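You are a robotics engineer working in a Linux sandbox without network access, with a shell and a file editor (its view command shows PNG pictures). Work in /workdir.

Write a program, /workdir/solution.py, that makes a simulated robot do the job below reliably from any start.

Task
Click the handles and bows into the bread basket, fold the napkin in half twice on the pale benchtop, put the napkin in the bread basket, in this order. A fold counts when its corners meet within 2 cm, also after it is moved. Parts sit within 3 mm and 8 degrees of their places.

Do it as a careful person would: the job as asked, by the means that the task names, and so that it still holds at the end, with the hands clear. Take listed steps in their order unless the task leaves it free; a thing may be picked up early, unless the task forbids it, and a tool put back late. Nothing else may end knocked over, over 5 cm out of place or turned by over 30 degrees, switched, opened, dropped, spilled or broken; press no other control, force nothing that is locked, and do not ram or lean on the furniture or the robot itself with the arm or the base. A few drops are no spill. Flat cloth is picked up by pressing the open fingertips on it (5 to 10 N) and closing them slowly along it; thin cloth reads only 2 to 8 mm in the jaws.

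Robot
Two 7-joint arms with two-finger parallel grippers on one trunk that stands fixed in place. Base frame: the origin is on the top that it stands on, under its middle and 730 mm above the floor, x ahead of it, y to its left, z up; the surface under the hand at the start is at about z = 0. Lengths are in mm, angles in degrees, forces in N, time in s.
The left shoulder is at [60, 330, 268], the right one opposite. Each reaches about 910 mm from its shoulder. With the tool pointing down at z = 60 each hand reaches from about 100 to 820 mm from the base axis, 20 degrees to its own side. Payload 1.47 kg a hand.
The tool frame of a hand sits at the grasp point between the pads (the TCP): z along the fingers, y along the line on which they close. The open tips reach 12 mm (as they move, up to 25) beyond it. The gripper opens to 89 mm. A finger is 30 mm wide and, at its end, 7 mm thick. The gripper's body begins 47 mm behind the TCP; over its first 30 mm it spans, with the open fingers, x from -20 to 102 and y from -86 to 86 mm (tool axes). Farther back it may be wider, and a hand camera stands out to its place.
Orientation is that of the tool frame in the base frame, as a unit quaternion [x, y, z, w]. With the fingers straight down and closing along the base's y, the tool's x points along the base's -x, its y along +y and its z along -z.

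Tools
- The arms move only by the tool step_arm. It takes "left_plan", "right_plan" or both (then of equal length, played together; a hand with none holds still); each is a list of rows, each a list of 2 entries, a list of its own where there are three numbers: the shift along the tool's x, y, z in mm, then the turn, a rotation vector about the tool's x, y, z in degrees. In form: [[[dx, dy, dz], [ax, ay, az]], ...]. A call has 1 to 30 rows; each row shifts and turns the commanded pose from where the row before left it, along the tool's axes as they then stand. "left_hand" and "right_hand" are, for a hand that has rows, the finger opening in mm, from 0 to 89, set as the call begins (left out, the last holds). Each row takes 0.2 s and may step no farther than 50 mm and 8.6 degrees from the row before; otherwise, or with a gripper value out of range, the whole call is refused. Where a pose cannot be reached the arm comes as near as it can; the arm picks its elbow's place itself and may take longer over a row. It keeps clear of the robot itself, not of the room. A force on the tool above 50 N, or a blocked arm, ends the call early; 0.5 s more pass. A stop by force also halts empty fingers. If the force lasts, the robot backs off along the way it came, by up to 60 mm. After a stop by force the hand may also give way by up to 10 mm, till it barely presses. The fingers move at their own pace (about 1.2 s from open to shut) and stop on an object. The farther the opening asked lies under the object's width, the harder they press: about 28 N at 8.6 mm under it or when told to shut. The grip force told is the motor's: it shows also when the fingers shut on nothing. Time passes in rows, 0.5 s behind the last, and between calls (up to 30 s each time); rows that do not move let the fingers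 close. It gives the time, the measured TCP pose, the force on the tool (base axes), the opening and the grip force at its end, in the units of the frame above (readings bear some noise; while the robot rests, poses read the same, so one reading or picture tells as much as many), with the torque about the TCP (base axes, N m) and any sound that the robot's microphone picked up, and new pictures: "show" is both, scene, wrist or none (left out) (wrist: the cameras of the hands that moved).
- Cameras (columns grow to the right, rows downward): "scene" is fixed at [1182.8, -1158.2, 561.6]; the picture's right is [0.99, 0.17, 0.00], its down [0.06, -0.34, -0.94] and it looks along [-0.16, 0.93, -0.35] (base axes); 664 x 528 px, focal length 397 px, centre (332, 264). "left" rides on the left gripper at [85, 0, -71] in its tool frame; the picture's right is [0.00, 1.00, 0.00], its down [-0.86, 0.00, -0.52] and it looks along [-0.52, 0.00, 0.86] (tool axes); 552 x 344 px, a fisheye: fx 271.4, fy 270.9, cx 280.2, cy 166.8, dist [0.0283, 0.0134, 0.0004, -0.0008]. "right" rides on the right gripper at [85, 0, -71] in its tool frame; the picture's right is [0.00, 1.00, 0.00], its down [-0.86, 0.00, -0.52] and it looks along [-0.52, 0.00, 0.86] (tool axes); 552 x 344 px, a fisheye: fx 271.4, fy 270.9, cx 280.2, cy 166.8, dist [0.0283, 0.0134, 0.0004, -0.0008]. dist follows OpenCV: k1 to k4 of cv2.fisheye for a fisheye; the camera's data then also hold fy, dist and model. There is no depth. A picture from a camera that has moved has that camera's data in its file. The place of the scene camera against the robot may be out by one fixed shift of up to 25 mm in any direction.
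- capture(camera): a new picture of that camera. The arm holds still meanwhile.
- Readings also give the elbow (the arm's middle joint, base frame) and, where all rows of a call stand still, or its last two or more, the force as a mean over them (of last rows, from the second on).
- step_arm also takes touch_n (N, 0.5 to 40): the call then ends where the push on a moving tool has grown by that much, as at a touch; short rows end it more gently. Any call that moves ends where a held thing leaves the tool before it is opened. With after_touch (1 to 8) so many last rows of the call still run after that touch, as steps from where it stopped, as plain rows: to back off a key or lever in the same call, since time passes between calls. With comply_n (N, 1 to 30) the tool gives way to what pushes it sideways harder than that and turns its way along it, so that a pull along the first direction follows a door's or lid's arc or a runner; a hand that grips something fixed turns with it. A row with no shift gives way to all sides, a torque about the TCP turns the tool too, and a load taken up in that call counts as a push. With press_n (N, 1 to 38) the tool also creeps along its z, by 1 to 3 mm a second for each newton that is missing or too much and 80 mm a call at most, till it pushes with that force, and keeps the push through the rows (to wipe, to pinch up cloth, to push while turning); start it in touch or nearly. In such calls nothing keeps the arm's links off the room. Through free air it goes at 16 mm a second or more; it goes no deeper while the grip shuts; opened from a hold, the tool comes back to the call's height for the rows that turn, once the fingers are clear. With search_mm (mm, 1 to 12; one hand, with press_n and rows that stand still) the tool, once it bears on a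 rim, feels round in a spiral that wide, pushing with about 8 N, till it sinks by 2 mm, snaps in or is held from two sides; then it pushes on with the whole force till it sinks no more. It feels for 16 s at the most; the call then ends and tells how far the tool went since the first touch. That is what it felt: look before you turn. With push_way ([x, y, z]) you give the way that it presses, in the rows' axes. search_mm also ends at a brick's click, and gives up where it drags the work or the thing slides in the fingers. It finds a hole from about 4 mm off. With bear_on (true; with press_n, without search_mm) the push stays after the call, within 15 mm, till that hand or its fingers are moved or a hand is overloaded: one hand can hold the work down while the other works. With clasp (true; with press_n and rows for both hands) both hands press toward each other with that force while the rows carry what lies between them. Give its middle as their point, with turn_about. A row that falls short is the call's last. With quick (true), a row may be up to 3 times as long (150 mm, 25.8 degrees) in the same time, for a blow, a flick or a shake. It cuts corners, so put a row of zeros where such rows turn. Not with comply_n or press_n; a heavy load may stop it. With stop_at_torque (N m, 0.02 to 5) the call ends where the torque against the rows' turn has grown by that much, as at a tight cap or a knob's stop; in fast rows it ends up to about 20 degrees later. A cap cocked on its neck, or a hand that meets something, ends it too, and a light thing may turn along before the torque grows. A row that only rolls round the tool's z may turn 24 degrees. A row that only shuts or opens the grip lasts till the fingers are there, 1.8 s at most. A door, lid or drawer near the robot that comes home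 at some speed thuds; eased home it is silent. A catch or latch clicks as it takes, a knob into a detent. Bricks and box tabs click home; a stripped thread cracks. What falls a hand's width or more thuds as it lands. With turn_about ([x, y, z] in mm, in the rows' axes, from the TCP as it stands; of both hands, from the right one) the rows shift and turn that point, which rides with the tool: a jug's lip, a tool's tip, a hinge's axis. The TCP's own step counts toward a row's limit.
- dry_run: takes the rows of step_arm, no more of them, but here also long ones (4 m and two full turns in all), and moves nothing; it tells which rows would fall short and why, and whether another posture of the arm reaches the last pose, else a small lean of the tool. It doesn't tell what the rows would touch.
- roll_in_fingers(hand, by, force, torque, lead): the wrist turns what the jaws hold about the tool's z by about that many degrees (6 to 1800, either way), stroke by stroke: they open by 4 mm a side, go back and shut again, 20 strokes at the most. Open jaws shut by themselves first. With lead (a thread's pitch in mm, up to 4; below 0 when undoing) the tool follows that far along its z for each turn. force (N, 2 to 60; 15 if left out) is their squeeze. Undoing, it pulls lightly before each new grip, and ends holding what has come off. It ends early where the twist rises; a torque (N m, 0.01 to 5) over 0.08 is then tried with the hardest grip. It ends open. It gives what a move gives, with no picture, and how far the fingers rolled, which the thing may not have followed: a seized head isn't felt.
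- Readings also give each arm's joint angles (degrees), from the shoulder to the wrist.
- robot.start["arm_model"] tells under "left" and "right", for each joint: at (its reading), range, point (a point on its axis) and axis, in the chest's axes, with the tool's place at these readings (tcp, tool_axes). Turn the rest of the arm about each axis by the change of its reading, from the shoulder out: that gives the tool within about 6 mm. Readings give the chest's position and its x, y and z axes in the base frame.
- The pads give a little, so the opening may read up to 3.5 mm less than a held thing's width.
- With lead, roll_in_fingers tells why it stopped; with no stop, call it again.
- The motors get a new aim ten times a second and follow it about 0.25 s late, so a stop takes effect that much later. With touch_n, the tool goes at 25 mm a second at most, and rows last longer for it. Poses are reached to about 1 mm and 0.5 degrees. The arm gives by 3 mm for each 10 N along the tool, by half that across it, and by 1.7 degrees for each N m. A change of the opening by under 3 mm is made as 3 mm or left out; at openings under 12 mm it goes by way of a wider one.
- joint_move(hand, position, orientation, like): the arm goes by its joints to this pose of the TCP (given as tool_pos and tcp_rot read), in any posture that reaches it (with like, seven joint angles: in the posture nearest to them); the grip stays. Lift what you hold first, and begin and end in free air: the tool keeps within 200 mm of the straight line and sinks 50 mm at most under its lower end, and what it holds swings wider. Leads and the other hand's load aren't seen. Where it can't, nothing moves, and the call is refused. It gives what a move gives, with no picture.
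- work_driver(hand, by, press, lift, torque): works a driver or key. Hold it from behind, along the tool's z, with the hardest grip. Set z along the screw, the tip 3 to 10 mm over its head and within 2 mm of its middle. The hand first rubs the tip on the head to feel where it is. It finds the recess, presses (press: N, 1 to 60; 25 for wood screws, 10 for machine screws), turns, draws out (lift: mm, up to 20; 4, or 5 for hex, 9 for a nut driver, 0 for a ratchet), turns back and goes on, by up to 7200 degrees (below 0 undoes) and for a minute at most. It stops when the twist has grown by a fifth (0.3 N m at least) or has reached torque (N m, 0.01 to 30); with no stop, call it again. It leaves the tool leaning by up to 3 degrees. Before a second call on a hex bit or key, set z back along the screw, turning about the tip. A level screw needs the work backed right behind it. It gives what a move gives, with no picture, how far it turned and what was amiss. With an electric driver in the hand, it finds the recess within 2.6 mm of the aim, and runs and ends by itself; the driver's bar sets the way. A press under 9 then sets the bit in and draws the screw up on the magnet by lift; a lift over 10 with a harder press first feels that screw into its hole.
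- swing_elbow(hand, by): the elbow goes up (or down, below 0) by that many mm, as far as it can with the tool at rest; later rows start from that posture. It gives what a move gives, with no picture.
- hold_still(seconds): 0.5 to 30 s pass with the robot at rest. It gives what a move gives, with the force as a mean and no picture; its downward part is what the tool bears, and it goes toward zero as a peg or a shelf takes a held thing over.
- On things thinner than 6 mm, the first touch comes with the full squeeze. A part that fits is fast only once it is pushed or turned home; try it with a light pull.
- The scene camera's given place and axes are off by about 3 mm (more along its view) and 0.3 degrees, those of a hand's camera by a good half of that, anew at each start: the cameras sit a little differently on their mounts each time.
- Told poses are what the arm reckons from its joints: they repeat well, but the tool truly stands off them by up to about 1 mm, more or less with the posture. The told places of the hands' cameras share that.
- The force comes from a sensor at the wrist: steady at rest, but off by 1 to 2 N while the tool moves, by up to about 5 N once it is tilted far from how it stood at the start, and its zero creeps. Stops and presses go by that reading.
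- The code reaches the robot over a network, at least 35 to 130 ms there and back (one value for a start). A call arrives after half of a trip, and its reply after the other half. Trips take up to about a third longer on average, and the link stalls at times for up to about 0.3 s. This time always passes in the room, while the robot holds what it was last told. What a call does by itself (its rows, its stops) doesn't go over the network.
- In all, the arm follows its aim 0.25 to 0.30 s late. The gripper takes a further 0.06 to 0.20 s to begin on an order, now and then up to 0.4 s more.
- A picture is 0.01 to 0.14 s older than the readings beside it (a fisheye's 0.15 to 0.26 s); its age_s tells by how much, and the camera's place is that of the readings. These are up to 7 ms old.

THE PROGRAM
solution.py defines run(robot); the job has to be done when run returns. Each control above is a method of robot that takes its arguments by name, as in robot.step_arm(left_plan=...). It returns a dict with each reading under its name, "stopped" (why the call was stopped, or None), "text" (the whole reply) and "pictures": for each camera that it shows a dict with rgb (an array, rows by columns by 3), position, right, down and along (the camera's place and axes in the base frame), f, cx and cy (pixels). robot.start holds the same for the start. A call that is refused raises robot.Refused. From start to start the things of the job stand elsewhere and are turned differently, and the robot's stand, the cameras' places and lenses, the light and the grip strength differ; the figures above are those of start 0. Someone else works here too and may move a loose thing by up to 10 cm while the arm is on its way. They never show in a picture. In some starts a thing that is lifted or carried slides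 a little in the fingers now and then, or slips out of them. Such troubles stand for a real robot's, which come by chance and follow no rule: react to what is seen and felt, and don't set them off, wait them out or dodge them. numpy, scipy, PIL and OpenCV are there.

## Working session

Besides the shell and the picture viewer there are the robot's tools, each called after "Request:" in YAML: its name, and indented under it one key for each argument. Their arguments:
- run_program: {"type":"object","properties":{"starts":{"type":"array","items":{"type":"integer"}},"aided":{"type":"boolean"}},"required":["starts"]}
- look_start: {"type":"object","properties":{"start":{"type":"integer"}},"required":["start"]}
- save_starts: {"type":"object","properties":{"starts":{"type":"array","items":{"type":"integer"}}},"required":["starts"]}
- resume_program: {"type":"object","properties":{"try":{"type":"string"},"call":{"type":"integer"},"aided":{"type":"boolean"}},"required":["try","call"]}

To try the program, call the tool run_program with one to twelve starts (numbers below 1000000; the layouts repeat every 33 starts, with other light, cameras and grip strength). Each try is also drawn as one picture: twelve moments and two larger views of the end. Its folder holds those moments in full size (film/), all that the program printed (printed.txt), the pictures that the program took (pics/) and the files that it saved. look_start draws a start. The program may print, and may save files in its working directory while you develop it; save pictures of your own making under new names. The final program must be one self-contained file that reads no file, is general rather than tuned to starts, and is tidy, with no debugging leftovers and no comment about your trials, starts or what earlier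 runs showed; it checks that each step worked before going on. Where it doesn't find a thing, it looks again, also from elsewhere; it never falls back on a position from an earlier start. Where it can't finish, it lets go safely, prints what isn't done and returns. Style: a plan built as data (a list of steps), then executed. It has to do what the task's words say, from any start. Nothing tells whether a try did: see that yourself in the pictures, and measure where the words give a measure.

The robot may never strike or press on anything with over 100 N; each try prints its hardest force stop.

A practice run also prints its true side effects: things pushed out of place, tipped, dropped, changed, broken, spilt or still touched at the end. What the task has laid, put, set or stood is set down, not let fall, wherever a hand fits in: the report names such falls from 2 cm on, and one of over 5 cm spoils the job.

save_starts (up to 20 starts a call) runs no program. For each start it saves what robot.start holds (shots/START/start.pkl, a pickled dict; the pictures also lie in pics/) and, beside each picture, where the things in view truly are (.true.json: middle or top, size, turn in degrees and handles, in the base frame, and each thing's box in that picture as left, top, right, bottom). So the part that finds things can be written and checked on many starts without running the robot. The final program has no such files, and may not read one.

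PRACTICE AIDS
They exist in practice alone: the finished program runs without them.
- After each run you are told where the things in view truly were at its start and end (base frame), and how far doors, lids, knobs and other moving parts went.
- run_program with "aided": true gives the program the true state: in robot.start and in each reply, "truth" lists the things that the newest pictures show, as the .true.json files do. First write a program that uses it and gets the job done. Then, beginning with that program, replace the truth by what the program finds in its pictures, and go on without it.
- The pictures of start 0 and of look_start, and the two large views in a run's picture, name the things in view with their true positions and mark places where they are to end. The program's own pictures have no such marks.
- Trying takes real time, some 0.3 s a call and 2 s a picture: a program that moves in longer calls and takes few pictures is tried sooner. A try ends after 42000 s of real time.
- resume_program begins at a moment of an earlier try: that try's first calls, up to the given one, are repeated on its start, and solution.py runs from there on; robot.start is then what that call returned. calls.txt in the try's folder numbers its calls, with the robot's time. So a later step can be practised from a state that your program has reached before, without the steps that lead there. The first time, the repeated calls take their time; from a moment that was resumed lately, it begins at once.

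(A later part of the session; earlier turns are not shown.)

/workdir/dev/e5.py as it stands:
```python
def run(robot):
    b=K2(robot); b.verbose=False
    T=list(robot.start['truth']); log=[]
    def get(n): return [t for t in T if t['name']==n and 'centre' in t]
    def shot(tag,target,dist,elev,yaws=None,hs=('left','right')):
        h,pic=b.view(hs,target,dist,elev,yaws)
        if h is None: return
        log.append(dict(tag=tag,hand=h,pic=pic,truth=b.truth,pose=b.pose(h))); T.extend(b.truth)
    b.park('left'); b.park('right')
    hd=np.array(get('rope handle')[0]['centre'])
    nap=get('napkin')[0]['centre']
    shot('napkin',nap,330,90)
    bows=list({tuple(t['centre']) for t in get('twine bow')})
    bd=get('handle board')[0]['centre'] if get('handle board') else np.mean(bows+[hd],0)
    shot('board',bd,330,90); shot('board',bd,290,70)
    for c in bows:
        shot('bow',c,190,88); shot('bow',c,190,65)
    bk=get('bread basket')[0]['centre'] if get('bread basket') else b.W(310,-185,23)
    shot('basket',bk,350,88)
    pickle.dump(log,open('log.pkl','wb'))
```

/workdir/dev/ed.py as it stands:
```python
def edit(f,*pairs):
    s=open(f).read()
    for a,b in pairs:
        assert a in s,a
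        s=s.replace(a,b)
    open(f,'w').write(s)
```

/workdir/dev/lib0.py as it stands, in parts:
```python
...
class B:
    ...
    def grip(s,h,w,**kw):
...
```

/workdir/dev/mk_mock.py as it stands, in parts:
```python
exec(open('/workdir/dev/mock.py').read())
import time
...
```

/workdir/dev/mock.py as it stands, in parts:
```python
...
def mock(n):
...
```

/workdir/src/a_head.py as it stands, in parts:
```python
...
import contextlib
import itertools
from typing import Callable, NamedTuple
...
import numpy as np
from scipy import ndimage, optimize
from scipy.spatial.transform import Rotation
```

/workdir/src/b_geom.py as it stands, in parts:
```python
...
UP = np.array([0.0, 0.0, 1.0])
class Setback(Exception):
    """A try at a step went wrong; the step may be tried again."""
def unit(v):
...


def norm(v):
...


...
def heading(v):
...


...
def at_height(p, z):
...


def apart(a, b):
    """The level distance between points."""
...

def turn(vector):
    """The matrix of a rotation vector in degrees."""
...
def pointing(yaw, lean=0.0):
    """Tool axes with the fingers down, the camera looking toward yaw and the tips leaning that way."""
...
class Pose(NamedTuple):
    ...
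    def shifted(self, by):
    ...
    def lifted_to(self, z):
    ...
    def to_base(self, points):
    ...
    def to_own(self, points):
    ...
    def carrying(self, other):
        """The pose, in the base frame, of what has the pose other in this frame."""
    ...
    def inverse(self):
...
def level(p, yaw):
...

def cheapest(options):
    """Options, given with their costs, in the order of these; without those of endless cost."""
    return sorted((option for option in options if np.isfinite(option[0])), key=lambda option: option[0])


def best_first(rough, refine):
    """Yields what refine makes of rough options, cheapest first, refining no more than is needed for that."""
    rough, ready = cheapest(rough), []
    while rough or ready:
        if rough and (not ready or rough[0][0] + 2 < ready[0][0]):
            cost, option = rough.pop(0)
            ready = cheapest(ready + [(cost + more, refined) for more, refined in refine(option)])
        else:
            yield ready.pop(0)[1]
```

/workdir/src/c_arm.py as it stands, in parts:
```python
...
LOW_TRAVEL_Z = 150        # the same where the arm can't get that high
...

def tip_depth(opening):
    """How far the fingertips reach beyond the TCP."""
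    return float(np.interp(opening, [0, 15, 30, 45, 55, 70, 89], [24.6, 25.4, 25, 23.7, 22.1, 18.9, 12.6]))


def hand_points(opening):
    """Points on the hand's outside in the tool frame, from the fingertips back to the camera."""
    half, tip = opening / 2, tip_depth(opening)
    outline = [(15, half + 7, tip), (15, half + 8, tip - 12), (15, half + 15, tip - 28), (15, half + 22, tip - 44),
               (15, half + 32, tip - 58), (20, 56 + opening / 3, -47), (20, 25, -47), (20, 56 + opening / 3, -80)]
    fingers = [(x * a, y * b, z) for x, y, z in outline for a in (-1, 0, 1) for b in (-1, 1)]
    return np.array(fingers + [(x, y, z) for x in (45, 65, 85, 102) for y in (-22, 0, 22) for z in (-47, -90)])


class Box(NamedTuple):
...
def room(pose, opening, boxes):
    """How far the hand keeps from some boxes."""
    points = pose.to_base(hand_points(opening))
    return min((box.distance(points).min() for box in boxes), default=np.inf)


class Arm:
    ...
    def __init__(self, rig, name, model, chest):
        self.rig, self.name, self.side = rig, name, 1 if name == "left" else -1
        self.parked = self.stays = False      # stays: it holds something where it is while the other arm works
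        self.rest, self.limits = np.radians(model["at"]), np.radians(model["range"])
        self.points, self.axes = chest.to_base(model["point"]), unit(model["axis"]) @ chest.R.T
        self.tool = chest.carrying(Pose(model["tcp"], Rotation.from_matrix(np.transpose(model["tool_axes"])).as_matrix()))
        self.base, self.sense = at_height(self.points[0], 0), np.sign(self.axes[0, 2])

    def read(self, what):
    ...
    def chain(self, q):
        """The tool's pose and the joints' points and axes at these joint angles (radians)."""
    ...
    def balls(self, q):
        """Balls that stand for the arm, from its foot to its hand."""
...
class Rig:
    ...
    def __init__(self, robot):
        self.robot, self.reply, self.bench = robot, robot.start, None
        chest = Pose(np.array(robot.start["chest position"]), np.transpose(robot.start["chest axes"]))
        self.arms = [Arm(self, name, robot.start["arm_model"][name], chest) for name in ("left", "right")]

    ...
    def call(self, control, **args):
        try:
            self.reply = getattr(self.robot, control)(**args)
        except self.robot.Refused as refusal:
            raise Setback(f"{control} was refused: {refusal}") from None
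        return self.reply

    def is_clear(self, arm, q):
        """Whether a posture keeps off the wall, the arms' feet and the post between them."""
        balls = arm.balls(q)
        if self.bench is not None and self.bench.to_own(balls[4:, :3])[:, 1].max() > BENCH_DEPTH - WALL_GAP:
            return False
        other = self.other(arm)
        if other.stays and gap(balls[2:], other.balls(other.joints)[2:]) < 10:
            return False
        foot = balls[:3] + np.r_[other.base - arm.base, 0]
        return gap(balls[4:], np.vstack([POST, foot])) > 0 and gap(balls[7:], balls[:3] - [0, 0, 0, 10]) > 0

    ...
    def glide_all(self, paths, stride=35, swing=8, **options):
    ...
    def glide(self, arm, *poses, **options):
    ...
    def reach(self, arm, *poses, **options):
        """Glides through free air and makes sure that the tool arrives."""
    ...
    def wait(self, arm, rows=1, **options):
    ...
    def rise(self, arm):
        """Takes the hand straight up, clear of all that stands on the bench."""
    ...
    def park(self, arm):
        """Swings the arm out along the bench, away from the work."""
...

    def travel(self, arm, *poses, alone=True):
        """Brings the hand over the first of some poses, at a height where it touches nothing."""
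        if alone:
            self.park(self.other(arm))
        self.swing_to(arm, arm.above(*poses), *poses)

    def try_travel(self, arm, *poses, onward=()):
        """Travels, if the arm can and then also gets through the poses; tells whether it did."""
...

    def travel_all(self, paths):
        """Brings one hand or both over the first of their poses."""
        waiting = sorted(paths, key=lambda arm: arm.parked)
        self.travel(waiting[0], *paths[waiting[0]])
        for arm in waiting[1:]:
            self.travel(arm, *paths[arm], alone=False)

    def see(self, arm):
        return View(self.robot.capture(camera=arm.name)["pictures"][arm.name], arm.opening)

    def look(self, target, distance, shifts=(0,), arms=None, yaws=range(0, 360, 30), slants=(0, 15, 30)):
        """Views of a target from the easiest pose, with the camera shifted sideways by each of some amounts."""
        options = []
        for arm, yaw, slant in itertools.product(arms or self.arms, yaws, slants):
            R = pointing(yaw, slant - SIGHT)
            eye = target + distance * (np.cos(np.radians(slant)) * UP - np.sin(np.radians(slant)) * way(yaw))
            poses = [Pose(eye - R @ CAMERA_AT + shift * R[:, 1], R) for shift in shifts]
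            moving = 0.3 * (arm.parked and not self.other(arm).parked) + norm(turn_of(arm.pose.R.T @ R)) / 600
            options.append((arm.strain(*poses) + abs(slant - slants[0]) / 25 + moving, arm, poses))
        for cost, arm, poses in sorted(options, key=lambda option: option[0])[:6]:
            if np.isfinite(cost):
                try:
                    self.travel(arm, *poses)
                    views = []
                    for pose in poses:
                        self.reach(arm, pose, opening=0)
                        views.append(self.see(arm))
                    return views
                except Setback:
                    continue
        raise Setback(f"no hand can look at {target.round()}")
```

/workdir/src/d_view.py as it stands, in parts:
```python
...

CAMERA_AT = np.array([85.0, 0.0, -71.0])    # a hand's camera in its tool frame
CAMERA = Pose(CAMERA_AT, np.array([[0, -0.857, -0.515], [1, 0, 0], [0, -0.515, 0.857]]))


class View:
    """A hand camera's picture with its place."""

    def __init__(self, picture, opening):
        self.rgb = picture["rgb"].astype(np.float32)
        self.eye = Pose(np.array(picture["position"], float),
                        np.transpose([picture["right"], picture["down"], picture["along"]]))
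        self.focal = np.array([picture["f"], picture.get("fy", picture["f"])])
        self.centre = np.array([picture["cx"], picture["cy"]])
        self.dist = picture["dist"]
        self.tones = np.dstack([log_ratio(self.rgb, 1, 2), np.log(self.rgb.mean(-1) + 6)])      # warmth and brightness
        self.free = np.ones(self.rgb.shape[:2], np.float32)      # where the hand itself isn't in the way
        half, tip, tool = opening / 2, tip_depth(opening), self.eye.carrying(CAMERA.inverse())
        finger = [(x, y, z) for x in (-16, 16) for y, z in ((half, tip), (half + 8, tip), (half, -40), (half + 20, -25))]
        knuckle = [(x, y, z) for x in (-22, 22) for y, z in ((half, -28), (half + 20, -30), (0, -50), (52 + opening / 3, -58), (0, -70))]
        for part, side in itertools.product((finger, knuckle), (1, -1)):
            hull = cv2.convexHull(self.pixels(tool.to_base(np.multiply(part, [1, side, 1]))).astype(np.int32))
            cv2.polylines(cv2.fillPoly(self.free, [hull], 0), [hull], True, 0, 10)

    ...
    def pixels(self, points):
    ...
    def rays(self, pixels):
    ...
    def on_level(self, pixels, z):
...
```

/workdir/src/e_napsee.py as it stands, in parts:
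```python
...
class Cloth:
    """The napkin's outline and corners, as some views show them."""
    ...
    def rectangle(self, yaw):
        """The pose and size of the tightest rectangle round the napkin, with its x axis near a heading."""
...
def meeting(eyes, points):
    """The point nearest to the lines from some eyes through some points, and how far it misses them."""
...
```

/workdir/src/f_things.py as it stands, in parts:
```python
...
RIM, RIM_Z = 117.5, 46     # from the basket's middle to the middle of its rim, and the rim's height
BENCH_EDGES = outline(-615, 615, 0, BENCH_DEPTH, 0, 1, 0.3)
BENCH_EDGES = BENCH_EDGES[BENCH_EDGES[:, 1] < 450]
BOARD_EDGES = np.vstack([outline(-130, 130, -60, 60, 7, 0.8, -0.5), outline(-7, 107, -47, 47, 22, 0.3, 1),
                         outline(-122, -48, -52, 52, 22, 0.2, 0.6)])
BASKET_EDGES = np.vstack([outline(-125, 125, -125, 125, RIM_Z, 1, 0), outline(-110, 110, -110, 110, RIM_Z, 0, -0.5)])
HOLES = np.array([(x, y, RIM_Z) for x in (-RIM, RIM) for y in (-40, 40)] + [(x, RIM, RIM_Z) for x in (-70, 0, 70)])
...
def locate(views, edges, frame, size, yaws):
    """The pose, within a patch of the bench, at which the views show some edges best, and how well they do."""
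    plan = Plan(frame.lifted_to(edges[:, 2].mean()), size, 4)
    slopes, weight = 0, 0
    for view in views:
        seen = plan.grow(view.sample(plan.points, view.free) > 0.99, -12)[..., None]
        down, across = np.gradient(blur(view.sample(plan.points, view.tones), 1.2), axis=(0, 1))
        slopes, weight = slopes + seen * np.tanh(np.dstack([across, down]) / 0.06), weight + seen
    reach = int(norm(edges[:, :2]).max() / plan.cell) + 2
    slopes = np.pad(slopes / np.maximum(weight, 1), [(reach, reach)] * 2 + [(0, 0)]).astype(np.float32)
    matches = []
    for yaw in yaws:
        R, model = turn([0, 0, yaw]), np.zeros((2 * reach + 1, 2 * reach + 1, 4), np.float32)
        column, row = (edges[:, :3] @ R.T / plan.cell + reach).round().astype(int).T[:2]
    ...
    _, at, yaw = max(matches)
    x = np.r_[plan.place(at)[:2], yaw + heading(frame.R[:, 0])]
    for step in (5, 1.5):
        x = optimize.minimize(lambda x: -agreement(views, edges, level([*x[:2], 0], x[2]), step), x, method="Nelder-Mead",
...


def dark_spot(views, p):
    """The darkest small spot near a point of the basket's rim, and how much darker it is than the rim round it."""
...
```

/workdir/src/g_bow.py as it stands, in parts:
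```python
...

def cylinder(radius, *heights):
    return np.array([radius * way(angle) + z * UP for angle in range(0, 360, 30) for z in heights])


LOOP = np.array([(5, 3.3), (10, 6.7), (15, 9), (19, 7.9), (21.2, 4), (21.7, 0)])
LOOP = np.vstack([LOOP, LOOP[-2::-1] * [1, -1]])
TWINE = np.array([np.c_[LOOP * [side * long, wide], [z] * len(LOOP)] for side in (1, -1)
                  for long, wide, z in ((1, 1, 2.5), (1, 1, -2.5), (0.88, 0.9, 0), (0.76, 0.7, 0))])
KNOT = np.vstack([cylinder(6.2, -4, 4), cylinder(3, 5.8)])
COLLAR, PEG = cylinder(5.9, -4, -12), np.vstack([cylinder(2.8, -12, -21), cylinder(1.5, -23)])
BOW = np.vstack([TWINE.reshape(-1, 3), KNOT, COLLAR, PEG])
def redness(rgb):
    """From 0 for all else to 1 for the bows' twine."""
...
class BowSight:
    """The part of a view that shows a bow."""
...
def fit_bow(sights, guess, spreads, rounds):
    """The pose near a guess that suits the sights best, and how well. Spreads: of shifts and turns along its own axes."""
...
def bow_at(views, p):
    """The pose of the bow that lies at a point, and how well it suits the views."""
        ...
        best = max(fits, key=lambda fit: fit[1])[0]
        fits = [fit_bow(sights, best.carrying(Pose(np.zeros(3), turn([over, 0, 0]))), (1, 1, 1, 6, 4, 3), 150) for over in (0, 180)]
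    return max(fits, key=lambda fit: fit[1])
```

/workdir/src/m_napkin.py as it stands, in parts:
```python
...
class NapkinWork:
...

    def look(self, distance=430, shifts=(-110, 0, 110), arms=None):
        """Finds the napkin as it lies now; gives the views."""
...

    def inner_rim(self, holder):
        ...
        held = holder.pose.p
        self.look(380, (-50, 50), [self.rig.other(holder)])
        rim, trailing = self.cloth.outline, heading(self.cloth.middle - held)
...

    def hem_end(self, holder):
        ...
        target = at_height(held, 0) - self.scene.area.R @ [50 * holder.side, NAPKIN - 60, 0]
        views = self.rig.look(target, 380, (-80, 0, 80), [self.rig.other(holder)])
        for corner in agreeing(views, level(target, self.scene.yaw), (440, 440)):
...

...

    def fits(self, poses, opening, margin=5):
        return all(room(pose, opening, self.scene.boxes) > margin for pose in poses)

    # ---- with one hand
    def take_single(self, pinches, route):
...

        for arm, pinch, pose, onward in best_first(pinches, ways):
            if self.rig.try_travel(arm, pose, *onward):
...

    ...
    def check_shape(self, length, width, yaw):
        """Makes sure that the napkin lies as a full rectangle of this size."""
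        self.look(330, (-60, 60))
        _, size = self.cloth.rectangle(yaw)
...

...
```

```bash
cd /workdir; python3 - <<'E'
exec(open('/workdir/dev/ed.py').read())
edit('src/b_geom.py',('''def cheapest(options):''','''def turned(pose, vector):
    """The pose turned about its own axes."""
    return Pose(pose.p, pose.R @ turn(vector))


def tilt(vector):
    """The angle between a unit vector and the upright."""
    return float(np.degrees(np.arccos(np.clip(vector[2], -1, 1))))


def cheapest(options):'''),
('''"""Yields what refine makes of rough options, cheapest first, refining no more than is needed for that."""''','''"""Yields what refine makes of rough options, with the costs, cheapest first, refining no more than is needed."""'''),
('yield ready.pop(0)[1]','yield ready.pop(0)'))
edit('src/m_napkin.py',('for arm, pinch, pose, onward in best_first(pinches, ways):','for _, (arm, pinch, pose, onward) in best_first(pinches, ways):'),
('''    def fits(self, poses, opening, margin=5):
        return all(room(pose, opening, self.scene.boxes) > margin for pose in poses)
''','''    def fits(self, poses, opening):
        return all(room(pose, opening, self.rig.boxes) > 5 for pose in poses)
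'''),
('''    def look(self, distance=430, shifts=(-110, 0, 110), arms=None):''','''    def look(self, distance=430, shifts=in_a_row(-110, 0, 110), arms=None):'''),
('(-50, 50), [self','in_a_row(-50, 50), [self'),('380, (-80, 0, 80),','380, in_a_row(-80, 0, 80),'),('self.look(330, (-60, 60))','self.look(330, in_a_row(-60, 60))'))
edit('src/c_arm.py',
('''def hand_points(opening):
    """Points on the hand's outside in the tool frame, from the fingertips back to the camera."""
    half, tip = opening / 2, tip_depth(opening)
    outline = [(15, half + 7, tip), (15, half + 8, tip - 12), (15, half + 15, tip - 28), (15, half + 22, tip - 44),
               (15, half + 32, tip - 58), (20, 56 + opening / 3, -47), (20, 25, -47), (20, 56 + opening / 3, -80)]
    fingers = [(x * a, y * b, z) for x, y, z in outline for a in (-1, 0, 1) for b in (-1, 1)]
    return np.array(fingers + [(x, y, z) for x in (45, 65, 85, 102) for y in (-22, 0, 22) for z in (-47, -90)])
''','''@functools.cache
def hand_points(opening):
    """Points on the hand's outside in the tool frame, from the fingertips back to the wrist."""
    half, tip = opening / 2, tip_depth(opening)
    edge = [(15, half, tip), (15, half + 7.5, tip), (15, half + 7.5, tip - 8), (15, half + 8, tip - 16), (15, half + 9, tip - 26),
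            (15, half + 12, tip - 37), (15, half + 19, tip - 46), (15, half + 28, tip - 58),
            (20, 56 + opening / 3, -47), (20, 25, -47), (20, 56 + opening / 3, -80)]
    fingers = [(x * a, y * b, z) for x, y, z in edge for a in (-1, -0.5, 0, 0.5, 1) for b in (-1, 1)]
    camera = [(x, y, z) for x in (45, 60, 75, 90, 102) for y in (-22, 0, 22) for z in (-47, -90)]
    return np.vstack([fingers, camera, cylinder(42, -100, -125, -150, -175, -200)])
'''),
('''def tip_depth(opening):''','''def cylinder(radius, *heights):
    return np.array([radius * way(angle) + z * UP for angle in range(0, 360, 30) for z in heights])


def in_a_row(*shifts):
    return [(shift, 0) for shift in shifts]


def tip_depth(opening):'''),
('''    return min((box.distance(points).min() for box in boxes), default=np.inf)''','''    return min((box.distance(points).min() for box in boxes if apart(box.pose.p, pose.p) < 400), default=np.inf)'''),
('''        self.rest, self.limits =''','''        self.mount = level([0, 0, 0], 0)      # where its camera truly sits, in the camera's told frame
        self.rest, self.limits ='''),
('self.robot, self.reply, self.bench = robot, robot.start, None','self.robot, self.reply, self.bench = robot, robot.start, None\n        self.boxes, self.snapped = [], False      # what stands on the bench; whether a click has been heard'),
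('''from None
        return self.reply''','''from None
        self.snapped |= "heard: snap" in self.reply["text"]
        return self.reply'''),
('''keeps off the wall, the arms' feet and the post between them."""''','''keeps off the bench, the wall, the arms' feet and the post between them."""'''),
('''        other = self.other(arm)
        if other.stays and''','''        low = balls[4:9][balls[4:9, 2] - balls[4:9, 3] < 110]
        if len(low) and min([(low[:, 2] - low[:, 3]).min()] + [(box.distance(low[:, :3]) - low[:, 3]).min() for box in self.boxes]) < 15:
            return False
        other = self.other(arm)
        if other.stays and'''),
('''    def travel_all(self, paths):
        """Brings one hand or both over the first of their poses."""
        waiting = sorted(paths, key=lambda arm: arm.parked)
        self.travel(waiting[0], *paths[waiting[0]])
        for arm in waiting[1:]:
            self.travel(arm, *paths[arm], alone=False)

''',''),
('''    def travel(self, arm, *poses, alone=True):''','''    def travel(self, arm, *poses):'''),
('''        if alone:
            self.park(self.other(arm))
''','''        self.park(self.other(arm))
'''),
('''["pictures"][arm.name], arm.opening)''','''["pictures"][arm.name], arm.opening, arm.mount)'''),
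('shifts=(0,), arms','shifts=((0, 0),), arms'),
('with the camera shifted sideways by each of some amounts','with the camera shifted sideways and ahead by each of some amounts'),
('''            poses = [Pose(eye - R @ CAMERA_AT + shift * R[:, 1], R) for shift in shifts]
''','''            poses = [Pose(eye - R @ CAMERA.p + aside * R[:, 1] + ahead * way(yaw), R) for aside, ahead in shifts]
            if min(room(pose, 0, self.boxes) for pose in poses) < 20:
                continue
'''))
edit('src/a_head.py',('import itertools','import functools\nimport itertools'))
edit('src/d_view.py',('''CAMERA_AT = np.array([85.0, 0.0, -71.0])    # a hand's camera in its tool frame
CAMERA = Pose(CAMERA_AT, np.array([[0, -0.857, -0.515], [1, 0, 0], [0, -0.515, 0.857]]))
''','''CAMERA = Pose(np.array([85, 0, -71]), np.array([[0, -0.857, -0.515], [1, 0, 0], [0, -0.515, 0.857]]))      # in the tool frame
'''),('def __init__(self, picture, opening):','def __init__(self, picture, opening, mount=level([0, 0, 0], 0)):'),
('picture["along"]]))','picture["along"]])).carrying(mount)'))
edit('src/g_bow.py',('''def cylinder(radius, *heights):
    return np.array([radius * way(angle) + z * UP for angle in range(0, 360, 30) for z in heights])


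''',''),('best.carrying(Pose(np.zeros(3), turn([over, 0, 0])))','turned(best, [over, 0, 0])'))
edit('src/f_things.py',('''    x = np.r_[plan.place(at)[:2], yaw + heading(frame.R[:, 0])]
    for step''','''    return refine(views, edges, level(plan.place(at), yaw + heading(frame.R[:, 0])))


def refine(views, edges, pose):
    x = np.r_[pose.p[:2], heading(pose.R[:, 0])]
    for step'''))
open('src/f_things.py','a').write('''def true_mount(views, basket):
    """Where a camera sits against its told place, from views of the basket's holes from several sides."""
    sightings = []
    for view in views:
        spots = [dark_spot([view], p) for p in refine([view], BASKET_EDGES, basket)[0].to_base(HOLES)]
        sightings += [(view, hole, view.rays(view.pixels(p)) @ view.eye.R) for hole, (p, depth) in zip(HOLES, spots) if depth > DARK]

    def misses(x):
        mount, pose = Pose(x[:3], turn(x[3:6])), basket.carrying(level([x[6], x[7], 0], x[8]))
        own = [(view.eye.carrying(mount).to_own(pose.to_base(hole)), ray) for view, hole, ray in sightings]
        return np.r_[np.ravel([np.cross(p, ray) for p, ray in own]) / 0.7, x[:3] / 1.5, x[3:6] / 0.25, x[6:] / 20]

    x = optimize.least_squares(misses, np.zeros(9), loss="soft_l1").x
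    return Pose(x[:3], turn(x[3:6]))


''')
edit('src/f_things.py',('BENCH_EDGES = outline','DARK = 0.25                # how much darker than the rim an empty hole is at least\nBENCH_EDGES = outline'))
open('src/g_bow.py','a').write('''def bows_in(views):
    """The poses of the bows that two or more views show."""
    spots = []
    for view in views:
        red = (redness(view.rgb) > 0.5) & (view.free > 0)
        labels, count = ndimage.label(cv2.dilate(red.astype(np.uint8), np.ones((3, 3)), iterations=int(1500 / view.eye.p[2])))
        for label in range(1, count + 1):
            points = view.on_level(np.argwhere(red & (labels == label))[:, ::-1], 15)
            if len(points) * (norm(points.mean(0) - view.eye.p) / view.focal[0]) ** 2 > 150:
                parts = 1 + int(np.ptp(points, axis=0).max() / 65)      # bows that touch in the picture
                middles = cluster.vq.kmeans(points, parts, seed=0)[0]
                spots += [(view.eye.p, middle) for middle in middles]
    found, tried = [], []
    for (eye, p), (other_eye, other_p) in itertools.combinations(spots, 2):
        if norm(eye - other_eye) > 30 and apart(p, other_p) < 45:
            p, miss = meeting(np.array([eye, other_eye]), [p, other_p])
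            if miss < 5 and -10 < p[2] < 80 and all(norm(p - known) > 12 for known in tried):
                tried.append(p)
                pose, match = bow_at(views, p)
                if match > 230 and all(norm(pose.p - bow.p) > 10 for bow in found):
                    found.append(pose)
    return found


''')
edit('src/a_head.py',('from scipy import ndimage','from scipy import cluster, ndimage'))
open('src/h_scene.py','w').write('''# ---------------------------------------------------------------- the scene

class Kind(NamedTuple):
    """A kind of part. The fingers close along its x, and its pegs point along -z."""
    name: str
    grip: tuple           # where the fingers take it
    width: float          # what the jaws read on it
    opening: float        # with which they come and go
    holds: tuple          # where its grip may lie on the pads: off their middle, back from their tips, and the cost of that
    most_roll: int        # how far the hand may be rolled about x against the pegs
    box: Box


HANDLE = Kind("handle", (0, 0, 48.5), 8.8, 34, ((0, 14, 0),), 40, Box(level([0, 0, 27], 0), (7, 47, 27)))
BOW_HOLDS = tuple((side * aside, back, cost) for aside, back, cost in
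                  ((0, 9, 0), (0, 6, 0.3), (6, 7, 0.3), (9, 5, 1), (0, 3, 1.5), (11.5, 3, 2.5)) for side in ((1, -1) if aside else (1,)))
TWINE_BOW = Kind("bow", (0, 0, 0), 38.4, 58, BOW_HOLDS, 180, Box(level([0, 0, -8], 0), (23, 10, 13)))
PEG_LENGTH = 11


class Seat(NamedTuple):
    name: str
    kind: Kind
    place: Pose           # of its part, in the basket's frame


SEATS = [Seat(f"{name} handle", HANDLE, level([x, 0, RIM_Z], 0)) for name, x in (("left", RIM), ("right", -RIM))] + [
    Seat(f"{name} bow", TWINE_BOW, level([x, RIM, RIM_Z + 12], 0)) for name, x in (("left", 70), ("middle", 0), ("right", -70))]
RACK = [level([x, 0, 22], 0) for x in (-60, -110)]      # the handles on the board
BOARD_BOXES = [Box(level([0, 0, 4], 0), (130, 60, 4)), Box(level([50, 0, 11], 0), (57, 47, 11)), Box(level([-85, 0, 11], 0), (37, 52, 11))]
BASKET_BOXES = [Box(level(RIM * way(yaw) + RIM_Z / 2 * UP, yaw), (7.5, 125, RIM_Z / 2)) for yaw in (0, 90, 180, 270)]
LOOKOUTS = [(u, depth, 0) for depth in (200, 450) for u in (-340, 340, 0)]      # from these all of the bench is seen
TRIANGLE = ((-70, -25), (70, -25), (0, 45))


class Scene:
    """Finds things and keeps where they were last seen."""

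    def __init__(self, rig):
        self.rig = rig
        self.board = self.basket = self.napkin_at = self.heap = None
        self.racked, self.bows, self.filled = list(RACK), [], []      # the loose handles and bows, and the seats with a part

    @property
    def yaw(self):
        return heading(self.rig.bench.R[:, 0])

    @property
    def area(self):
        """The frame, on the bench's front edge, of the free part beside the basket."""
        bench = self.rig.bench
        basket, board = bench.to_own([self.basket.p, self.board.p])[:, 0]
        return bench.shifted((basket + 310 * np.sign(board - basket)) * bench.R[:, 0])

    def basket_gap(self, points):
        return np.abs(self.basket.to_own(points)[..., :2]).max(-1) - 125

    def mark(self, without=None):
        """Tells the rig what stands on the bench, but for the part at a pose."""
        groups = [(self.board, BOARD_BOXES), (self.basket, BASKET_BOXES)] + [(bow, [TWINE_BOW.box]) for bow in self.bows]
        groups += [(self.board.carrying(place), [HANDLE.box]) for place in self.racked]
        groups += [(self.basket.carrying(seat.place), [seat.kind.box]) for seat in self.filled]
        self.rig.boxes = [Box(frame.carrying(box.pose), box.half) for frame, boxes in groups for box in boxes
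                          if without is None or len(boxes) > 1 or norm(frame.p - without.p) > 10]
        self.rig.boxes += [self.heap] if self.heap else []

    def places(self, *first):
        """Where to look for a thing: at these places, then all over the bench."""
        return [at_height(p, 0) for p in first] + list(self.rig.bench.to_base(LOOKOUTS))

    def find_bench(self):
        """Finds the bench's front edge and its ends; if need be, the hands turn their cameras."""
        rig = self.rig
        views = [View(rig.robot.start["pictures"][arm.name], arm.opening) for arm in rig.arms]
        for lean in (-25, 50, 0):
            bench, score = locate(views, BENCH_EDGES, level([450, 0, 0], 90), (1900, 1300), np.arange(-60, 61, 2))
            if score > 0.1:
                rig.bench = bench
                return
            rig.glide_all({arm: [turned(arm.pose, [0, lean, 0])] for arm in rig.arms})
            views += [rig.see(arm) for arm in rig.arms]
        raise Setback("the bench's edge is not in view")

    def survey(self):
        """Finds the bench and what is on it, and how the cameras sit on the hands."""
        self.find_bench()
        views, middle = [], self.rig.bench.carrying(level([0, 300, 0], 0))
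        for row in np.reshape(self.places(), (2, -1, 3)):
            for place in row:
                with contextlib.suppress(Setback):
                    views += self.rig.look(place, 400)
            self.board, board = locate(views, BOARD_EDGES, middle, (1200, 640), np.arange(0, 360, 4))
            self.basket, basket = locate(views, BASKET_EDGES, middle, (1200, 640), np.arange(-45, 45, 3))
            if min(board, basket) > 0.35:
                break
        self.napkin_at = middle.p
        with contextlib.suppress(Setback):
            pose, size = Cloth(views, middle, (1200, 640), 2).rectangle(self.yaw)
            self.napkin_at, self.heap = pose.p, Box(pose, (*size / 2, 40))
        self.mark()
        self.find_board()
        views = self.find_basket()
        self.basket = max((turned(self.basket, [0, 0, yaw]) for yaw in (0, 90, 180, 270)),
                          key=lambda pose: sum(dark_spot(views, p)[1] for p in pose.to_base(HOLES)))
        self.mark()
        for arm in sorted(self.rig.arms, key=lambda arm: arm.parked):
            views = []
            for yaw, distance in ((0, 240), (120, 330), (240, 280)):
                with contextlib.suppress(Setback):
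                    views += self.rig.look(at_height(self.basket.p, RIM_Z), distance, arms=[arm], yaws=range(yaw, yaw + 90, 30))
            arm.mount = true_mount(views, self.basket)

    def find(self, name, edges, last, yaws, distance, **how):
        """The pose of a thing and a view from right above it."""
        places = self.places(last.p)
        while places and len(places) < 12:
            place = places.pop(0)
            with contextlib.suppress(Setback):
                views = self.rig.look(place, distance, **how)
                pose, score = locate(views, edges, Pose(place, last.R), (700, 700), yaws)
                if score > 0.35 and apart(pose.p, place) < 50:
                    return pose, views
                places[:0] = [pose.p] if score > 0.35 else []
            distance, how = 340, {"arms": how.get("arms")}
        raise Setback(f"the {name} is nowhere to be seen")

    def find_board(self, **how):
        self.board, views = self.find("handle board", BOARD_EDGES, self.board, np.arange(0, 360, 4), 270, **how)
        self.mark()
        return views

    def find_basket(self, **how):
        self.basket, views = self.find("basket", BASKET_EDGES, self.basket, np.arange(-45, 45, 3), 320, **how)
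        self.mark()
        return views

    def look_at_bows(self, place, distance, **how):
        """Brings the loose bows round a place up to date."""
        views = self.rig.look(place, distance, TRIANGLE, **how)
        seen = [bow for bow in bows_in(views) if apart(bow.p, place) < 0.7 * distance]
        seated = [self.basket.to_base(seat.place.p) for seat in self.filled]
        self.bows = [bow for bow in self.bows if apart(bow.p, place) > 0.25 * distance and all(apart(bow.p, new.p) > 20 for new in seen)]
        self.bows += [bow for bow in seen if all(norm(bow.p - p) > 12 for p in seated)]
        self.mark()
        return seen

    def find_bows(self, *first):
        """Looks round till it knows of a loose bow."""
        for place in self.places(*first, self.board.to_base([60, 0, 0]), self.basket.p):
            if not self.bows:
                with contextlib.suppress(Setback):
                    self.look_at_bows(place, 320)
        if not self.bows:
            raise Setback("no loose bow is to be seen")


''')
open('src/k_parts.py','w').write('''# ---------------------------------------------------------------- handling the handles and bows

MOST_LEAN = 63            # of the hand
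RESTS = (66, 90, 180)     # the tilts at which a bow lies still on the bench: on its peg, on its side, on its back
CLICK_PUSH = 38


def lying(p, yaw, roll):
    """The pose of a bow that lies on the bench."""
    R = turn([0, 0, yaw]) @ turn([roll, 0, 0])
    return Pose(at_height(p, 1.5 - (BOW @ R[2]).min()), R)


class PartsWork:
    """Takes the handles and bows to their seats and clicks them in."""

    def __init__(self, scene):
        self.scene, self.rig = scene, scene.rig
        self.arm = self.held = self.kind = None      # the hand that holds a part, and the part's pose in its tool frame
        self.last_seen = []

    # ---- planning

    def awkwardness(self, kind, pose, floor=1):
        """The cost of the hand's lean at a pose; endless where it would touch something, open or shut on a part."""
        lean = tilt(-pose.R[:, 2])
        if lean > MOST_LEAN or any(pose.to_base(hand_points(opening))[:, 2].min() < floor or room(pose, opening, self.rig.boxes) < 1.5
                                   for opening in (kind.width, kind.opening)):
            return np.inf
        return (lean / 35) ** 2

    def grips(self, kind, part):
        """The poses in which a hand can close on a part, with their costs."""
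        pitch = np.degrees(np.arcsin(part.R[2, 0]))
        levelled = turn(pitch * unit(np.cross(UP, part.R[:, 0]))) @ part.R
        for frame, more in [(part.R, 0)] + [(levelled, 3 + abs(pitch) / 3)] * int(abs(pitch) > 6):
            for flip, roll in itertools.product((0, 180), range(-kind.most_roll, kind.most_roll + 1, 10)):
                R = frame @ turn([0, 0, flip]) @ turn([roll, 0, 0]) @ pointing(90)
                for aside, back, cost in kind.holds if tilt(-R[:, 2]) < MOST_LEAN else ():
                    pose = Pose(part.to_base(kind.grip) - R @ [aside, 0, tip_depth(kind.width) - back], R)
                    yield more + cost, pose

    def puts(self, kind, held, target):
        """The hand's poses that bring a held part to a target, with their costs."""
        poses = [turned(target, [0, 0, flip]).carrying(held.inverse()) for flip in (0, 180)]
        return cheapest((self.awkwardness(kind, pose, -1), pose) for pose in poses)

    def strain(self, arm, pose):
        return arm.strain(pose.lifted_to(LOW_TRAVEL_Z), pose)

    def transfer(self, kind, grips, part, target):
        """The cost of the handiest way to take a part to a target in one grip, with the arm and that grip."""
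        def with_arms(option):
            return [(self.strain(arm, option[0]) + self.strain(arm, option[1]), (arm, option[0])) for arm in self.rig.arms]

        rough = cheapest((cost + more, (grip, put)) for cost, grip in grips
                         for more, put in self.puts(kind, grip.inverse().carrying(part), target))
        return next(best_first(rough[:40], with_arms), (np.inf, None))

    def free_grips(self, kind, part):
        return cheapest((cost + self.awkwardness(kind, pose), pose) for cost, pose in self.grips(kind, part))

    def stages(self, *arms):
        """Yields poses in which to lay a bow on a free part of the bench that suits some arms."""
        spots = self.rig.bench.to_base([(u, depth, 0) for u in range(-520, 521, 40) for depth in range(70, 400, 40)])
        free = np.min([box.distance(spots) for box in self.rig.boxes], 0)
        costs = sum((apart(spots, arm.base) / 100 - 4.7) ** 2 for arm in arms) + (np.maximum(0, 150 - free) / 50) ** 2
        chosen = []
        for spot in spots[np.argsort(costs)][np.sort(costs) < 12]:
            if len(chosen) < 3 and all(apart(spot, other) > 100 for other in chosen):
                chosen.append(spot)
        for spot, roll, yaw in itertools.product(chosen, RESTS, range(0, 360, 45)):
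            yield lying(spot, yaw, roll)

    def plan(self, kind, part, seat):
        """The arm, the grip and the target for the next move of a part: its seat, else a better pose on the bench."""
        self.scene.mark(without=part)
        goal = self.scene.basket.carrying(seat.place)
        grips = self.free_grips(kind, part)
        options = [(*self.transfer(kind, grips, part, goal), goal)]
        if options[0][0] > 14 and kind is TWINE_BOW:
            arms = [min(self.rig.arms, key=lambda arm: min([np.inf] + [self.strain(arm, pose) for _, pose in poses[:12]]))
                    for poses in (grips, self.free_grips(kind, goal))]
            for stage in self.stages(*arms):
                cost, way = self.transfer(kind, grips, part, stage)
                if cost + 6 < min(option[0] for option in options):
                    onward = self.transfer(kind, self.free_grips(kind, stage), stage, goal)[0]
                    options.append((cost + 6 + min(onward, 40 + tilt(stage.R[:, 2]) / 3), way, stage))
        if not cheapest(options):
            raise Setback(f"no hand gets at the {kind.name}")
        return cheapest(options)[0]

    # ---- moves

    def approach(self, arm, pose, back, beyond=0, **options):
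        """Comes up to a pose against the way of back, feeling for the last stretch; gives how far short it stopped."""
        rig = self.rig
        start = pose.shifted(25 * back)
        if not rig.try_travel(arm, start, pose):
            raise Setback(f"the {arm.name} arm can't get there")
        rig.reach(arm, start.shifted(35 * UP), **options)
        if not rig.glide(arm, start, stride=5, touch_n=6):
            rig.reach(arm, start)
            rig.glide(arm, pose.shifted(-beyond * back), stride=3, touch_n=3)
        return (arm.pose.p - pose.p) @ back

    def take(self, kind, arm, grip, part):
        rig = self.rig
        if self.approach(arm, grip, -grip.R[:, 2], opening=kind.opening) > 4:
            raise Setback(f"the fingers met something on their way to the {kind.name}")
        rig.wait(arm, 1, opening=0)
        self.arm, self.kind, self.held = arm, kind, arm.pose.inverse().carrying(part)
        self.check_held()

    def lift(self):
        """Lifts the held part; a bow is looked at to tell how it sits in the fingers."""
        arm = self.arm
        self.rig.glide(arm, arm.pose.shifted(20 * UP), stride=5)
        self.rig.rise(arm)
        self.check_held()

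    def check_held(self):
        if abs(self.arm.opening - self.kind.width) > 2 + self.kind.width / 8:
            raise Setback(f"the {self.kind.name} is not in the fingers")

    def measure(self):
        """Looks how the bow sits in the fingers."""
        tool, view = self.arm.pose, self.rig.see(self.arm)
        bow = tool.carrying(self.held)
        for spreads in ((0.5, 2, 2, 10, 8, 3), (0.3, 1, 1, 5, 3, 2)):
            bow, match = fit_bow([BowSight(view, bow.p)], bow, spreads, 200)
        if match < 200:
            raise Setback("the bow is not seen in the fingers")
        self.held = tool.inverse().carrying(bow)

    def put_pose(self, target):
        options = cheapest((cost + self.strain(self.arm, pose), pose) for cost, pose in self.puts(self.kind, self.held, target))
        return options[0][1] if options else None

    def release(self):
        arm, kind, rig = self.arm, self.kind, self.rig
        for _ in range(3):
            rig.wait(arm, 2, opening=kind.opening)
            if arm.opening > kind.opening - 4:
                break
        self.arm = None
        rig.glide(arm, arm.pose.shifted(25 * UP), stride=8)
        rig.rise(arm)

    def lay(self, *targets):
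        """Sets the held bow down in the first of some poses that the hand can bring it to."""
        for target in itertools.chain(targets, self.stages(self.arm)):
            pose = self.put_pose(target)
            if pose is not None:
                self.approach(self.arm, pose, UP, beyond=4)
                self.release()
                self.scene.bows.append(target)
                return target
        raise Setback("there is no place to set the bow down")

    def insert(self, seat):
        """Brings the held part over its seat as that stands now, and feels its pegs into the holes."""
        scene, rig, arm = self.scene, self.rig, self.arm
        pose = self.put_pose(scene.basket.carrying(seat.place))
        if pose is not None:
            views = scene.find_basket(arms=[arm], yaws=[heading(pose.R[:, 1]) - 90])
            self.check_held()
            if seat.kind is TWINE_BOW:
                self.measure()
            pose = self.put_pose(scene.basket.carrying(seat.place))
        if pose is None:
            raise Setback(f"the {arm.name} hand can't bring the {seat.name} to its seat")
        rig.snapped = False
        short = self.approach(arm, pose, UP, beyond=1)
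        if 3 < short < PEG_LENGTH + 5:
            rig.wait(arm, 2, press_n=12, search_mm=5, push_way=(-UP @ arm.pose.R).tolist())
        self.check_held()
        if abs(arm.pose.p[2] - pose.p[2]) > 4.5:
            raise Setback(f"the {seat.name} does not go into its holes")
        scene.filled.append(seat)

    def press(self):
        """Pushes the held part home, giving way sideways so that it can't jam, and eases off again."""
        rig, arm = self.rig, self.arm
        down = (-UP @ arm.pose.R).tolist()
        for _ in range(2):
            if not rig.snapped:
                rig.wait(arm, 15, press_n=CLICK_PUSH, comply_n=2, push_way=down)
        rig.wait(arm, 5, press_n=2, comply_n=1, push_way=down)

    # ---- steps

    def fetch(self, seat):
        """Takes up a part in a grip in which it can go into its seat; a bow is set down and taken anew as often as that needs."""
        scene = self.scene
        if seat.kind is HANDLE:
            _, (arm, grip), _ = self.plan(HANDLE, scene.board.carrying(scene.racked[0]), seat)
            scene.find_board(arms=[arm])
            part = scene.board.carrying(scene.racked[0])
            _, (arm, grip), _ = self.plan(HANDLE, part, seat)
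            self.take(HANDLE, arm, grip, part)
            scene.racked.pop(0)
            return self.lift()
        bow = None
        for _ in range(4):
            scene.find_bows(*self.last_seen)
            bow = bow or min(scene.bows, key=lambda bow: tilt(bow.R[:, 2]))
            self.last_seen = [bow.p]
            scene.look_at_bows(bow.p, 200)
            bow = min(scene.bows, key=lambda seen: norm(seen.p - bow.p), default=None)
            if bow is None or apart(bow.p, self.last_seen[0]) > 50:
                continue
            _, (arm, grip), target = self.plan(TWINE_BOW, bow, seat)
            scene.bows = [other for other in scene.bows if other is not bow]
            self.take(TWINE_BOW, arm, grip, bow)
            self.lift()
            self.measure()
            if target.p[2] > RIM_Z and self.put_pose(target) is not None:
                return
            bow = self.lay(*[target] * int(target.p[2] < RIM_Z))
        raise Setback("the bow could not be turned peg down")

    def click_in(self, seat):
        self.fetch(seat)
        self.insert(seat)
        self.press()
        self.release()
        self.scene.mark()

    def check_clicked(self, seat):
        if not self.rig.snapped:
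            raise Setback(f"the {seat.name} has not clicked")

    def put_down(self):
        if self.arm:
            self.release()


''')
E
cat > /tmp/a.py <<'E'
exec(open('/workdir/dev/mock.py').read())
import sys
def truebow(t,sign=1):
    R=turn([0,0,t['yaw']])@turn([t['tilt']*sign,0,0]); return Pose(np.array(t['centre'])+R@[0,0,9.5],R)
for n in map(int,sys.argv[1:]):
    m,rig,ts=mock(n); sc=Scene(rig); sc.board,sc.basket=ts.board,ts.basket; sc.heap=Box(rig.bench.carrying(level([0,320,0],0)),(60,160,40))
    sc.bows=[truebow(t) for t in find(m.T,'twine bow')]; W=PartsWork(sc); s=f'{n}:'; t0=time.time()
    for seat in SEATS:
        part=sc.board.carrying(sc.racked[0]) if seat.kind is HANDLE else min(sc.bows,key=lambda b:tilt(b.R[:,2]))
        s+=f' | {seat.name[0]}{seat.kind.name[0]} t{tilt(part.R[:,2]):.0f}'
        for k in range(3):
            try: c,(arm,grip),target=W.plan(seat.kind,part,seat)
            except Setback as e: s+=' FAIL'; break
            W.arm,W.kind,W.held=arm,seat.kind,grip.inverse().carrying(part); put=W.put_pose(target); lam=lambda P:tilt(-P.R[:,2])*np.sign(-P.R[2,0])
            sc.bows=[b for b in sc.bows if b is not part]
            s+=f' {arm.name[0]}({lam(grip):.0f},{lam(put):.0f};{W.held.p[0]:.0f},{24-W.held.p[2]:.0f})c{c:.0f}'
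            if target.p[2]>40: break
            part=target; s+=f'>t{tilt(part.R[:,2]):.0f}@{rig.bench.to_own(part.p)[:2].round().astype(int).tolist()}'
        sc.bows=[b for b in sc.bows if b is not part]
        if seat.kind is HANDLE: sc.racked.pop(0)
        sc.filled.append(seat)
    print(s.replace(', ',','),'%.0fs'%(time.time()-t0),flush=True)
E
python3 /tmp/a.py 0 4 14 17 18 20
```

```text
0: | lh t0 r(10,10;8,-35)c1 | rh t0 r(0,0;0,-36)c1 | lb t52 r(-12,40;-9,5)c3 | mb t90 r(-50,40;-9,5)c7 | rb t180 r(0,0;0,3)c108>t180@[120,190] l(0,0;0,6)c107>t180@[80,70] l(0,0;0,6)c106>t180@[80,70] 6s
4: | lh t0 r(0,0;0,-36)c2 | rh t0 r(0,0;0,-36)c0 | lb t90 FAIL | mb t90 FAIL | rb t103 FAIL 1s
14: | lh t0 r(0,0;0,-36)c1 | rh t0 r(0,0;0,-36)c1 | lb t50 l(-50,-34;-12,3)c17>t66@[80,70] r(36,-30;9,5)c4 | mb t90 l(-30,60;9,5)c6 | rb t180 r(0,0;12,3)c112>t180@[320,230] r(0,0;0,6)c107>t180@[320,230] r(0,0;0,6)c107>t180@[320,230] 15s
17: | lh t0 l(0,0;0,-36)c0 | rh t0 l(10,10;8,-35)c2 | lb t0 l(0,0;0,9)c2 | mb t90 l(-50,40;-11,3)c8 | rb t90 l(-50,40;-9,5)c8 1s
18: | lh t0 r(0,0;0,-36)c1 | rh t0 r(0,0;0,-36)c1 | lb t90 FAIL | mb t90 FAIL | rb t90 FAIL 1s
20: | lh t0 r(20,20;17,-33)c3 | rh t0 r(0,0;0,-36)c1 | lb t0 r(10,10;0,9)c1 | mb t49 FAIL | rb t98 r(-58,40;-11,3)c9 1s
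```

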